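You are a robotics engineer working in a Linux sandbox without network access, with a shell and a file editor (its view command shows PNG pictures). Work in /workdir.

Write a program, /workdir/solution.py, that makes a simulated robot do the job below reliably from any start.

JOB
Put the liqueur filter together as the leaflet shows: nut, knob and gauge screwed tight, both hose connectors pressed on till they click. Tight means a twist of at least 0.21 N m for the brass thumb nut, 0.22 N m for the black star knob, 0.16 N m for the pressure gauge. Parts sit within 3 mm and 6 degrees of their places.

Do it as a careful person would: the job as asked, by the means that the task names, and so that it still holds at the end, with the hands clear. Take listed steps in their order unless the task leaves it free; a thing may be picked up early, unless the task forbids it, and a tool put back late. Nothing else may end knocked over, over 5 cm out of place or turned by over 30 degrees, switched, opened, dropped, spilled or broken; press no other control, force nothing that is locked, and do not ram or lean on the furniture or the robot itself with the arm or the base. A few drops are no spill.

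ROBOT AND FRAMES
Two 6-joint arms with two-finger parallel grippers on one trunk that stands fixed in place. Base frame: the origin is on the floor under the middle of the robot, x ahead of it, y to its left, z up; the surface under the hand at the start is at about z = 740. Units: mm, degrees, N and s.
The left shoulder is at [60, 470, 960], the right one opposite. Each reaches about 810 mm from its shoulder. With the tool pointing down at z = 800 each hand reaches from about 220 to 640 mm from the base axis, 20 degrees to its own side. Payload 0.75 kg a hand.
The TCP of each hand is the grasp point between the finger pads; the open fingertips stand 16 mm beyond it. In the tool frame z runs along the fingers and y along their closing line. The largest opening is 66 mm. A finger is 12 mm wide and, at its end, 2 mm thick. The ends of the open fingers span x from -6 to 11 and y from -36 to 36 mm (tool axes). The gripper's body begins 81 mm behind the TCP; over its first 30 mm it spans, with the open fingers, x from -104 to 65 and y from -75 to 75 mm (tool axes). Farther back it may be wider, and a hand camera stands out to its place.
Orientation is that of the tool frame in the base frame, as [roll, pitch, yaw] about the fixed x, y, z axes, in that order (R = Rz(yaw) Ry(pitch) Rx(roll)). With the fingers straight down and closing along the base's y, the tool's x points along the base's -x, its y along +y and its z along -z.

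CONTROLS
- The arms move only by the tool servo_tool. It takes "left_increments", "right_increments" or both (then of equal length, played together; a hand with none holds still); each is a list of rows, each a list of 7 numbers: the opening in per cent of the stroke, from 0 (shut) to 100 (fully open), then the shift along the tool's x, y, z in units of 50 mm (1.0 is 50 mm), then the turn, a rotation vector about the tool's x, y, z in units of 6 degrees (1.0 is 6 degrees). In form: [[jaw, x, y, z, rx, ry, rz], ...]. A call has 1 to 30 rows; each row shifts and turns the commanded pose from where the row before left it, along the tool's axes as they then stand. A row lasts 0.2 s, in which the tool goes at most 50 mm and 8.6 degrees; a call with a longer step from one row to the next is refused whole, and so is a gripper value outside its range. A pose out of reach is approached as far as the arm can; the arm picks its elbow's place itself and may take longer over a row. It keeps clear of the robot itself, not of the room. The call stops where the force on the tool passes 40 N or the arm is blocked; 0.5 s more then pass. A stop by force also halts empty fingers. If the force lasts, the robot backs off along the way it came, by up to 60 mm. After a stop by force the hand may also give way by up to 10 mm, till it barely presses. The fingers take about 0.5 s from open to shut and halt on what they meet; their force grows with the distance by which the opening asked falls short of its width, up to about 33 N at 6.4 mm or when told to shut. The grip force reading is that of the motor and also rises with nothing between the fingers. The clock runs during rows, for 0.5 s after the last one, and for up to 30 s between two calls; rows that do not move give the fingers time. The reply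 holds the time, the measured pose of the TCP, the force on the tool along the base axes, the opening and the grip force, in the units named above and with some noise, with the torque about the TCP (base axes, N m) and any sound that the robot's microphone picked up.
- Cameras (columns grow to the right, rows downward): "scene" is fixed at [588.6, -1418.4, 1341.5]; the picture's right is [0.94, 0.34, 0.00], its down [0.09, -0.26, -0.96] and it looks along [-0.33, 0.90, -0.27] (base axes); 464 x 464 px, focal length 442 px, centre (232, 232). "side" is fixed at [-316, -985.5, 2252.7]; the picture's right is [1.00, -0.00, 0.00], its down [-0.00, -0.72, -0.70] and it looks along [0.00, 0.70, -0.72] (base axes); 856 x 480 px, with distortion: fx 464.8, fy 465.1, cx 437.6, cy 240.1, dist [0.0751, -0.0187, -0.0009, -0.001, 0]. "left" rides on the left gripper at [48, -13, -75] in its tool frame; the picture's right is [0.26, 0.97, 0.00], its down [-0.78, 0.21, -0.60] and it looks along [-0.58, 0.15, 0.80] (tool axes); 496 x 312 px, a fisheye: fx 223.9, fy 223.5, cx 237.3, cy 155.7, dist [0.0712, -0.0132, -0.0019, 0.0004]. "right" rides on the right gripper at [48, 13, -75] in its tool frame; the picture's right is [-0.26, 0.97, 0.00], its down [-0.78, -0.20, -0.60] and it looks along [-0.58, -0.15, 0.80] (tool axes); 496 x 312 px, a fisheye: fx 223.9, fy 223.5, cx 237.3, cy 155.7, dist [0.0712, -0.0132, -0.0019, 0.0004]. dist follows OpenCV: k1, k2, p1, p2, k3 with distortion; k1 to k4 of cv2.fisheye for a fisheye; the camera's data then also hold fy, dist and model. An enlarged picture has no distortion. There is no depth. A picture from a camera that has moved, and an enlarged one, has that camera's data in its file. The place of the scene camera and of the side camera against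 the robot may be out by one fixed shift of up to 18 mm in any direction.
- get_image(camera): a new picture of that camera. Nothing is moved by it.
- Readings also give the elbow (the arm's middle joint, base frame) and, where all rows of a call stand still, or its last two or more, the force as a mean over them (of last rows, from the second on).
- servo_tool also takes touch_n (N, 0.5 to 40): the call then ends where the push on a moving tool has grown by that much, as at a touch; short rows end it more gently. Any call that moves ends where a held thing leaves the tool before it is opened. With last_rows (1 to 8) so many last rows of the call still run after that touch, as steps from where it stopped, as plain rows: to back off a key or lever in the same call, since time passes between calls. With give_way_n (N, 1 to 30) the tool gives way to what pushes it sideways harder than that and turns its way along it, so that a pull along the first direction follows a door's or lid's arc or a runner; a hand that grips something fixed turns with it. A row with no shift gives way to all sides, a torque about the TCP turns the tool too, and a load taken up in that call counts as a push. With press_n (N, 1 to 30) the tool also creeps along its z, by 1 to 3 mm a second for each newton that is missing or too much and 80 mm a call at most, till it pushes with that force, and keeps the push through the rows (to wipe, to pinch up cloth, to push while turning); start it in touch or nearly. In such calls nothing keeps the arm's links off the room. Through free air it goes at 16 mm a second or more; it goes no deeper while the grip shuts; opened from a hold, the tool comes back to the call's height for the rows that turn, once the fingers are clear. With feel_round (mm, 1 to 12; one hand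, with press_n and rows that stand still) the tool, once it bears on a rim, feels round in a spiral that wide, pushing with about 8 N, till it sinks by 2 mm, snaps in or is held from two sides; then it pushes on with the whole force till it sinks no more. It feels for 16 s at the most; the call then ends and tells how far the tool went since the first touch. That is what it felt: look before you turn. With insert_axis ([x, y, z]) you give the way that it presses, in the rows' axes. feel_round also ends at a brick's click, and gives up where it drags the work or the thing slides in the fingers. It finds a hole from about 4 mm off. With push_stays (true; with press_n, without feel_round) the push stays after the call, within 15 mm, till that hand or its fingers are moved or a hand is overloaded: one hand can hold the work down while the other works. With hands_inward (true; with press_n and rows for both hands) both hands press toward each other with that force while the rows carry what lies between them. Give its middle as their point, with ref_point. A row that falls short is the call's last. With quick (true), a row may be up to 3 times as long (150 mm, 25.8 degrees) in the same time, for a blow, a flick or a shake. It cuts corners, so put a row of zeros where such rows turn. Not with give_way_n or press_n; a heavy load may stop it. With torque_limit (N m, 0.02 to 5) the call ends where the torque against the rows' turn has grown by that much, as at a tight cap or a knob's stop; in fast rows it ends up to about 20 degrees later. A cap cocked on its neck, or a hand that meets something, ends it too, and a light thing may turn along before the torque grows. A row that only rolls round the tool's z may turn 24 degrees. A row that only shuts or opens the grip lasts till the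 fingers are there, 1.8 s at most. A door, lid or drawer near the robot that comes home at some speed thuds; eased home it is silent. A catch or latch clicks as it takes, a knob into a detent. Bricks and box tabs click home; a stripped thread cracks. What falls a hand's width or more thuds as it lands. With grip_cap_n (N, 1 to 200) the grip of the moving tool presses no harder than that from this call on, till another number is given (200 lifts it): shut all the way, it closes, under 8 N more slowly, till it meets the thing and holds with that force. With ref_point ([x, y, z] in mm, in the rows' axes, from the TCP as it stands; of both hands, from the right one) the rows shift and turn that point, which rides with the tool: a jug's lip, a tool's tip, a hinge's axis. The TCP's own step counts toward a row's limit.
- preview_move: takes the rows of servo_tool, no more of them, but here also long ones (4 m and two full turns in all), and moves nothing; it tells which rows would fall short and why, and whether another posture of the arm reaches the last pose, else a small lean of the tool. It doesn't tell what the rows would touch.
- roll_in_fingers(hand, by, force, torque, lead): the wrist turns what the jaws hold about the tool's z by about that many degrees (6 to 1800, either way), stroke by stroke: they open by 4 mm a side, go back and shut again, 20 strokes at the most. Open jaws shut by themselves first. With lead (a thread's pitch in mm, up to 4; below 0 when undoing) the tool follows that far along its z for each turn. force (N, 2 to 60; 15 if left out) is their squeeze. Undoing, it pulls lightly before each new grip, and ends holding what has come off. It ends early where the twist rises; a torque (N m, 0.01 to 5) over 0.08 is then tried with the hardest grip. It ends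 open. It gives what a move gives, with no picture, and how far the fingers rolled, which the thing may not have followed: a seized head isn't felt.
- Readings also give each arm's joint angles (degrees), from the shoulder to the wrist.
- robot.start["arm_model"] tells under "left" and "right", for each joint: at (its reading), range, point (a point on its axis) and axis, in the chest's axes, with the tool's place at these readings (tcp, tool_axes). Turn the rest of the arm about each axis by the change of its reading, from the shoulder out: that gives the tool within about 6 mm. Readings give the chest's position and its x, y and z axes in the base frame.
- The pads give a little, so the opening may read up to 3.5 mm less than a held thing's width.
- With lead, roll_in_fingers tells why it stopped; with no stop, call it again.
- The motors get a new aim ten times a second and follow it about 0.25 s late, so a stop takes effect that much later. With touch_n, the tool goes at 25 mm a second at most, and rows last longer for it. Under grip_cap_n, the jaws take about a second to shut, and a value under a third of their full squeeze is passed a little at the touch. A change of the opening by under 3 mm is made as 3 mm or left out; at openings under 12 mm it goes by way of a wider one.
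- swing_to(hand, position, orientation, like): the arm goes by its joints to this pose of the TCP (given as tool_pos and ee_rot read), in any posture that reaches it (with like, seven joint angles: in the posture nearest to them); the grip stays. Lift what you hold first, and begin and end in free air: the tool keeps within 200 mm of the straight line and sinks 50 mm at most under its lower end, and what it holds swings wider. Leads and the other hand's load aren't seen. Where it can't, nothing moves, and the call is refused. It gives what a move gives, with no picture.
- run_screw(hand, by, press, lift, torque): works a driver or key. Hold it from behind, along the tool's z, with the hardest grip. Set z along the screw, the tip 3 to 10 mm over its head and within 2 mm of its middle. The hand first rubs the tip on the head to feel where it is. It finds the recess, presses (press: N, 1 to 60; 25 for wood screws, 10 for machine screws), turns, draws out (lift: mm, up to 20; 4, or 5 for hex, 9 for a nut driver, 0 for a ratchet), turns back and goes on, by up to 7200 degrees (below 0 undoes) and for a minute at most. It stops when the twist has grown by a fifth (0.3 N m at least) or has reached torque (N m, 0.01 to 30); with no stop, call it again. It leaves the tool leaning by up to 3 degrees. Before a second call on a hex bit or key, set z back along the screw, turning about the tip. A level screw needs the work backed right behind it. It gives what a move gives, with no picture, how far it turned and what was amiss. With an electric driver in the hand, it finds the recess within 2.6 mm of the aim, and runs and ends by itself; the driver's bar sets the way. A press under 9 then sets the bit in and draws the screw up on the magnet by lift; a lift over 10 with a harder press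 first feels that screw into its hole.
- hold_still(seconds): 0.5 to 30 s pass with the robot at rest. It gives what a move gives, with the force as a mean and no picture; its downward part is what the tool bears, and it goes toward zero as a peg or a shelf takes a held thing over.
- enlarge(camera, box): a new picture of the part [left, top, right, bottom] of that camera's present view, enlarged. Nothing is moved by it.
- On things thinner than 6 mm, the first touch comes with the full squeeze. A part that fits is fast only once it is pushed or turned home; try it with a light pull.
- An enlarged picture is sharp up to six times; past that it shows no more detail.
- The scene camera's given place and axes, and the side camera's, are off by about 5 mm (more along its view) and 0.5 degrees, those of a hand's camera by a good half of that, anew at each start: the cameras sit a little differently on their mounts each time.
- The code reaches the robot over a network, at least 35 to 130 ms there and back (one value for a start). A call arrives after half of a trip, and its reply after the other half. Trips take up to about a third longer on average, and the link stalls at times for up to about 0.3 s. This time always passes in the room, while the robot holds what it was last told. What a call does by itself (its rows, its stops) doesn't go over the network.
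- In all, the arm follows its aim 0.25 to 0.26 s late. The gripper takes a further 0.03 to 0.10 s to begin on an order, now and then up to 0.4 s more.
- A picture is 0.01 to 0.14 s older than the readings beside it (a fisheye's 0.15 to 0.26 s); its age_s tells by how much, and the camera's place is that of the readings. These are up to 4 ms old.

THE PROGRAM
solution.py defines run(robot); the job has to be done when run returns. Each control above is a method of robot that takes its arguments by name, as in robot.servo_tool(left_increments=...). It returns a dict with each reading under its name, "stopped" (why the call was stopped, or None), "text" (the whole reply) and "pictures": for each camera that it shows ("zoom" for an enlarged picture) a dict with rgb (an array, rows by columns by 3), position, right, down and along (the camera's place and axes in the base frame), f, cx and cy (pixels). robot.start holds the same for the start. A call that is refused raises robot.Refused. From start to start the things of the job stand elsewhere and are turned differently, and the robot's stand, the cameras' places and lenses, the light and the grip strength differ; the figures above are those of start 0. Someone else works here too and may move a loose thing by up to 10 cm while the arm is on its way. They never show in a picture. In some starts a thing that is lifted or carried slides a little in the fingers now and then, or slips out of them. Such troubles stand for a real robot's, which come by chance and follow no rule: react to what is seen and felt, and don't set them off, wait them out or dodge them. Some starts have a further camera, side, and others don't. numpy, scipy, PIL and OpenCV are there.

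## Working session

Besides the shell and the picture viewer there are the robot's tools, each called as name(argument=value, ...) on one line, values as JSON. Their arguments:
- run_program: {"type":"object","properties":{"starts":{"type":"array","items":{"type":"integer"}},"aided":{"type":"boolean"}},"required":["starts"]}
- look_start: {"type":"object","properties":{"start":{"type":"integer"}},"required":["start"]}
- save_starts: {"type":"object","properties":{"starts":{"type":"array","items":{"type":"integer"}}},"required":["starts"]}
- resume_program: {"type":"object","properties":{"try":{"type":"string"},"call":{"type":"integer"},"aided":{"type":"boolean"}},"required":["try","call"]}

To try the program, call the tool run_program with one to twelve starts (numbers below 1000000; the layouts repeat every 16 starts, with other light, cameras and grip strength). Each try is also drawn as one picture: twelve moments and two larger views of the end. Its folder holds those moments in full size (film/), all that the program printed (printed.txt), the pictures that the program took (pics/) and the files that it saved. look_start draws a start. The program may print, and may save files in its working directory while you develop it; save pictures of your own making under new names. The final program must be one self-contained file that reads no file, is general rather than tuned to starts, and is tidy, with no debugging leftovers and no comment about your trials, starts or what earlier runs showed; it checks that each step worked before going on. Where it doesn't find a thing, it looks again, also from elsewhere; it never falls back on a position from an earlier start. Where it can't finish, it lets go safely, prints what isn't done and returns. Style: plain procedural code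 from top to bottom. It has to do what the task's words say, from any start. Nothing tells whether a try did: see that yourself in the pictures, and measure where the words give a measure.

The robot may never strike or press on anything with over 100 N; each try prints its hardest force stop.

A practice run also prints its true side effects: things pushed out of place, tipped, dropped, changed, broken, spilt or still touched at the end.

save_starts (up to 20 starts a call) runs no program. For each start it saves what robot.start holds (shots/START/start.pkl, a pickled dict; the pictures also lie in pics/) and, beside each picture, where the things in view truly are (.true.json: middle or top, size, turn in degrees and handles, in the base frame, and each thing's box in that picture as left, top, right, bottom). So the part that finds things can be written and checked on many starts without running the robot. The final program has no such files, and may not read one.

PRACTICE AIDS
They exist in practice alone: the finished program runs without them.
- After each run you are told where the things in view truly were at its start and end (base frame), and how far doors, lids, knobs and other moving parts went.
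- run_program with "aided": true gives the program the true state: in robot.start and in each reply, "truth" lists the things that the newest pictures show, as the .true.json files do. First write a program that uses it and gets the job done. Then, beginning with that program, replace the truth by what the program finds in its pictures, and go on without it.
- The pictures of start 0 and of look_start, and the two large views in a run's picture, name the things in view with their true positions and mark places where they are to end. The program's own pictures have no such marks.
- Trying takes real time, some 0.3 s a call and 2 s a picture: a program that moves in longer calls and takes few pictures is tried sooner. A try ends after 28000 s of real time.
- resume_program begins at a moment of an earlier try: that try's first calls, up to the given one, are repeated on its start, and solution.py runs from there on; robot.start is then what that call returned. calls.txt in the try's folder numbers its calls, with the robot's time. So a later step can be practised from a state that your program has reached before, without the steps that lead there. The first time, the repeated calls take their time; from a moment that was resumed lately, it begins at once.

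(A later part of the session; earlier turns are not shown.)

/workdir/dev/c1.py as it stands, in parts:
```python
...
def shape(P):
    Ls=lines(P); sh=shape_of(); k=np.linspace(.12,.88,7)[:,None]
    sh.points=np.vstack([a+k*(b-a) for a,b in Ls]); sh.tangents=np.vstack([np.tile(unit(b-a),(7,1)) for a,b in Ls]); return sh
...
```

```bash
cd /workdir && python3 - <<'E'
import cv2,numpy as np
d='runs/045_start5022/pics/'
ims=[]
for n in ['538_zoom','554_left','559_zoom','561_zoom']:
    im=cv2.imread(d+n+'.png'); s=330/im.shape[0]; im=cv2.resize(im,None,fx=s,fy=s,interpolation=cv2.INTER_AREA)
    cv2.putText(im,n,(4,16),0,0.5,(0,255,0),1,cv2.LINE_AA); ims.append(im)
cv2.imwrite('dev/bell_5022.png',np.hstack(ims))
# true end places of the fittings in the base's own frame
E={5008:((442,110,-10),(513,130),(372,94),(502,71),(442,110)),
5009:((426,-144,33),(464,-81),(385,-204),(497,-132),(426,-144)),
5010:((404,87,-77),(450,29),(362,145),(391,16),(404,89)),
5011:((466,-60,13),(523,-14),(409,-103),(537,-72),(469,-63)),
5012:((451,-35,-100),(471,-106),(434,34),(412,-96),(451,-35)),
5013:((400,-148,-137),(373,-216),(430,-83),(333,-172),(400,-147)),
5014:((397,-12,3),(461,23),(333,-44),(465,-37),(399,-15)),
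5015:((374,17,63),(375,90),(369,-55),(428,62),(374,16)),
5016:((401,-87,123),(338,-50),(461,-127),(388,-15),(403,-87)),
5019:((456,-16,174),(386,-40),(524,5),(393,20),(456,-16)),
5022:((419,34,167),(347,18),(489,45),(360,77),(419,33)),
5023:((347,-27,177),(280,-56),(414,-3),(282,4),(348,-27))}
for s,(b,g,r,u,b0) in E.items():
    a=np.radians(b[2]); R=np.array([[np.cos(a),np.sin(a)],[-np.sin(a),np.cos(a)]])
    print(s,*[np.round(R@(np.array(p)-b[:2]),1) for p in (g,r,u)],'base moved',round(float(np.hypot(b[0]-b0[0],b[1]-b0[1])),1))
E
grep -n "#" solution.py | grep -i -E "start [0-9]|trial|run [0-9]|debug|todo" ; grep -n "print(" solution.py; grep -n "^import\|^from" solution.py
```

```text
5008 [66.4 32. ] [-66.2 -27.9] [ 65.9 -28. ] base moved 0.0
5009 [66.2 32.1] [-67.1 -28. ] [ 66.1 -28.6] base moved 0.0
5010 [66.9 31.8] [-66.  -27.9] [ 66.3 -28.6] base moved 2.0
5011 [65.9 32. ] [-65.2 -29.1] [ 66.5 -27.7] base moved 4.2
5012 [66.4 32. ] [-65.  -28.7] [ 66.8 -27.8] base moved 0.0
5013 [66.1 31.3] [-66.3 -27.1] [ 65.4 -28.1] base moved 1.0
5014 [65.7 31.6] [-65.6 -28.6] [ 66.6 -28.5] base moved 3.6
5015 [65.5 32.3] [-66.4 -28.2] [ 64.6 -27.7] base moved 1.0
5016 [65.3 32.7] [-66.2 -28.5] [ 67.5 -28.3] base moved 2.0
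5019 [67.1 31.2] [-65.4 -28. ] [ 66.4 -29.2] base moved 0.0
5022 [66.6 31.8] [-65.7 -26.5] [ 67.2 -28.6] base moved 1.0
5023 [65.4 32.5] [-65.7 -27.5] [ 66.5 -27.6] base moved 1.0
2251:        print("Not done: %s (%s)." % (", ".join(part.name for part in to_do), trouble))
2255:        print("The hands are not clear (%s)." % trouble)
2:from types import SimpleNamespace as Bag
4:import cv2
5:import numpy as np
6:from scipy.spatial.transform import Rotation
```

View /workdir/dev/bell_5022.png

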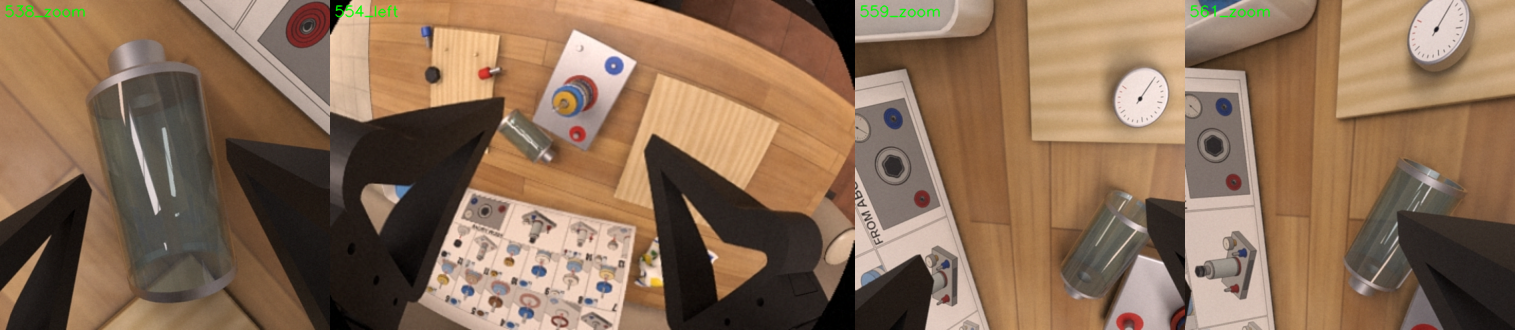

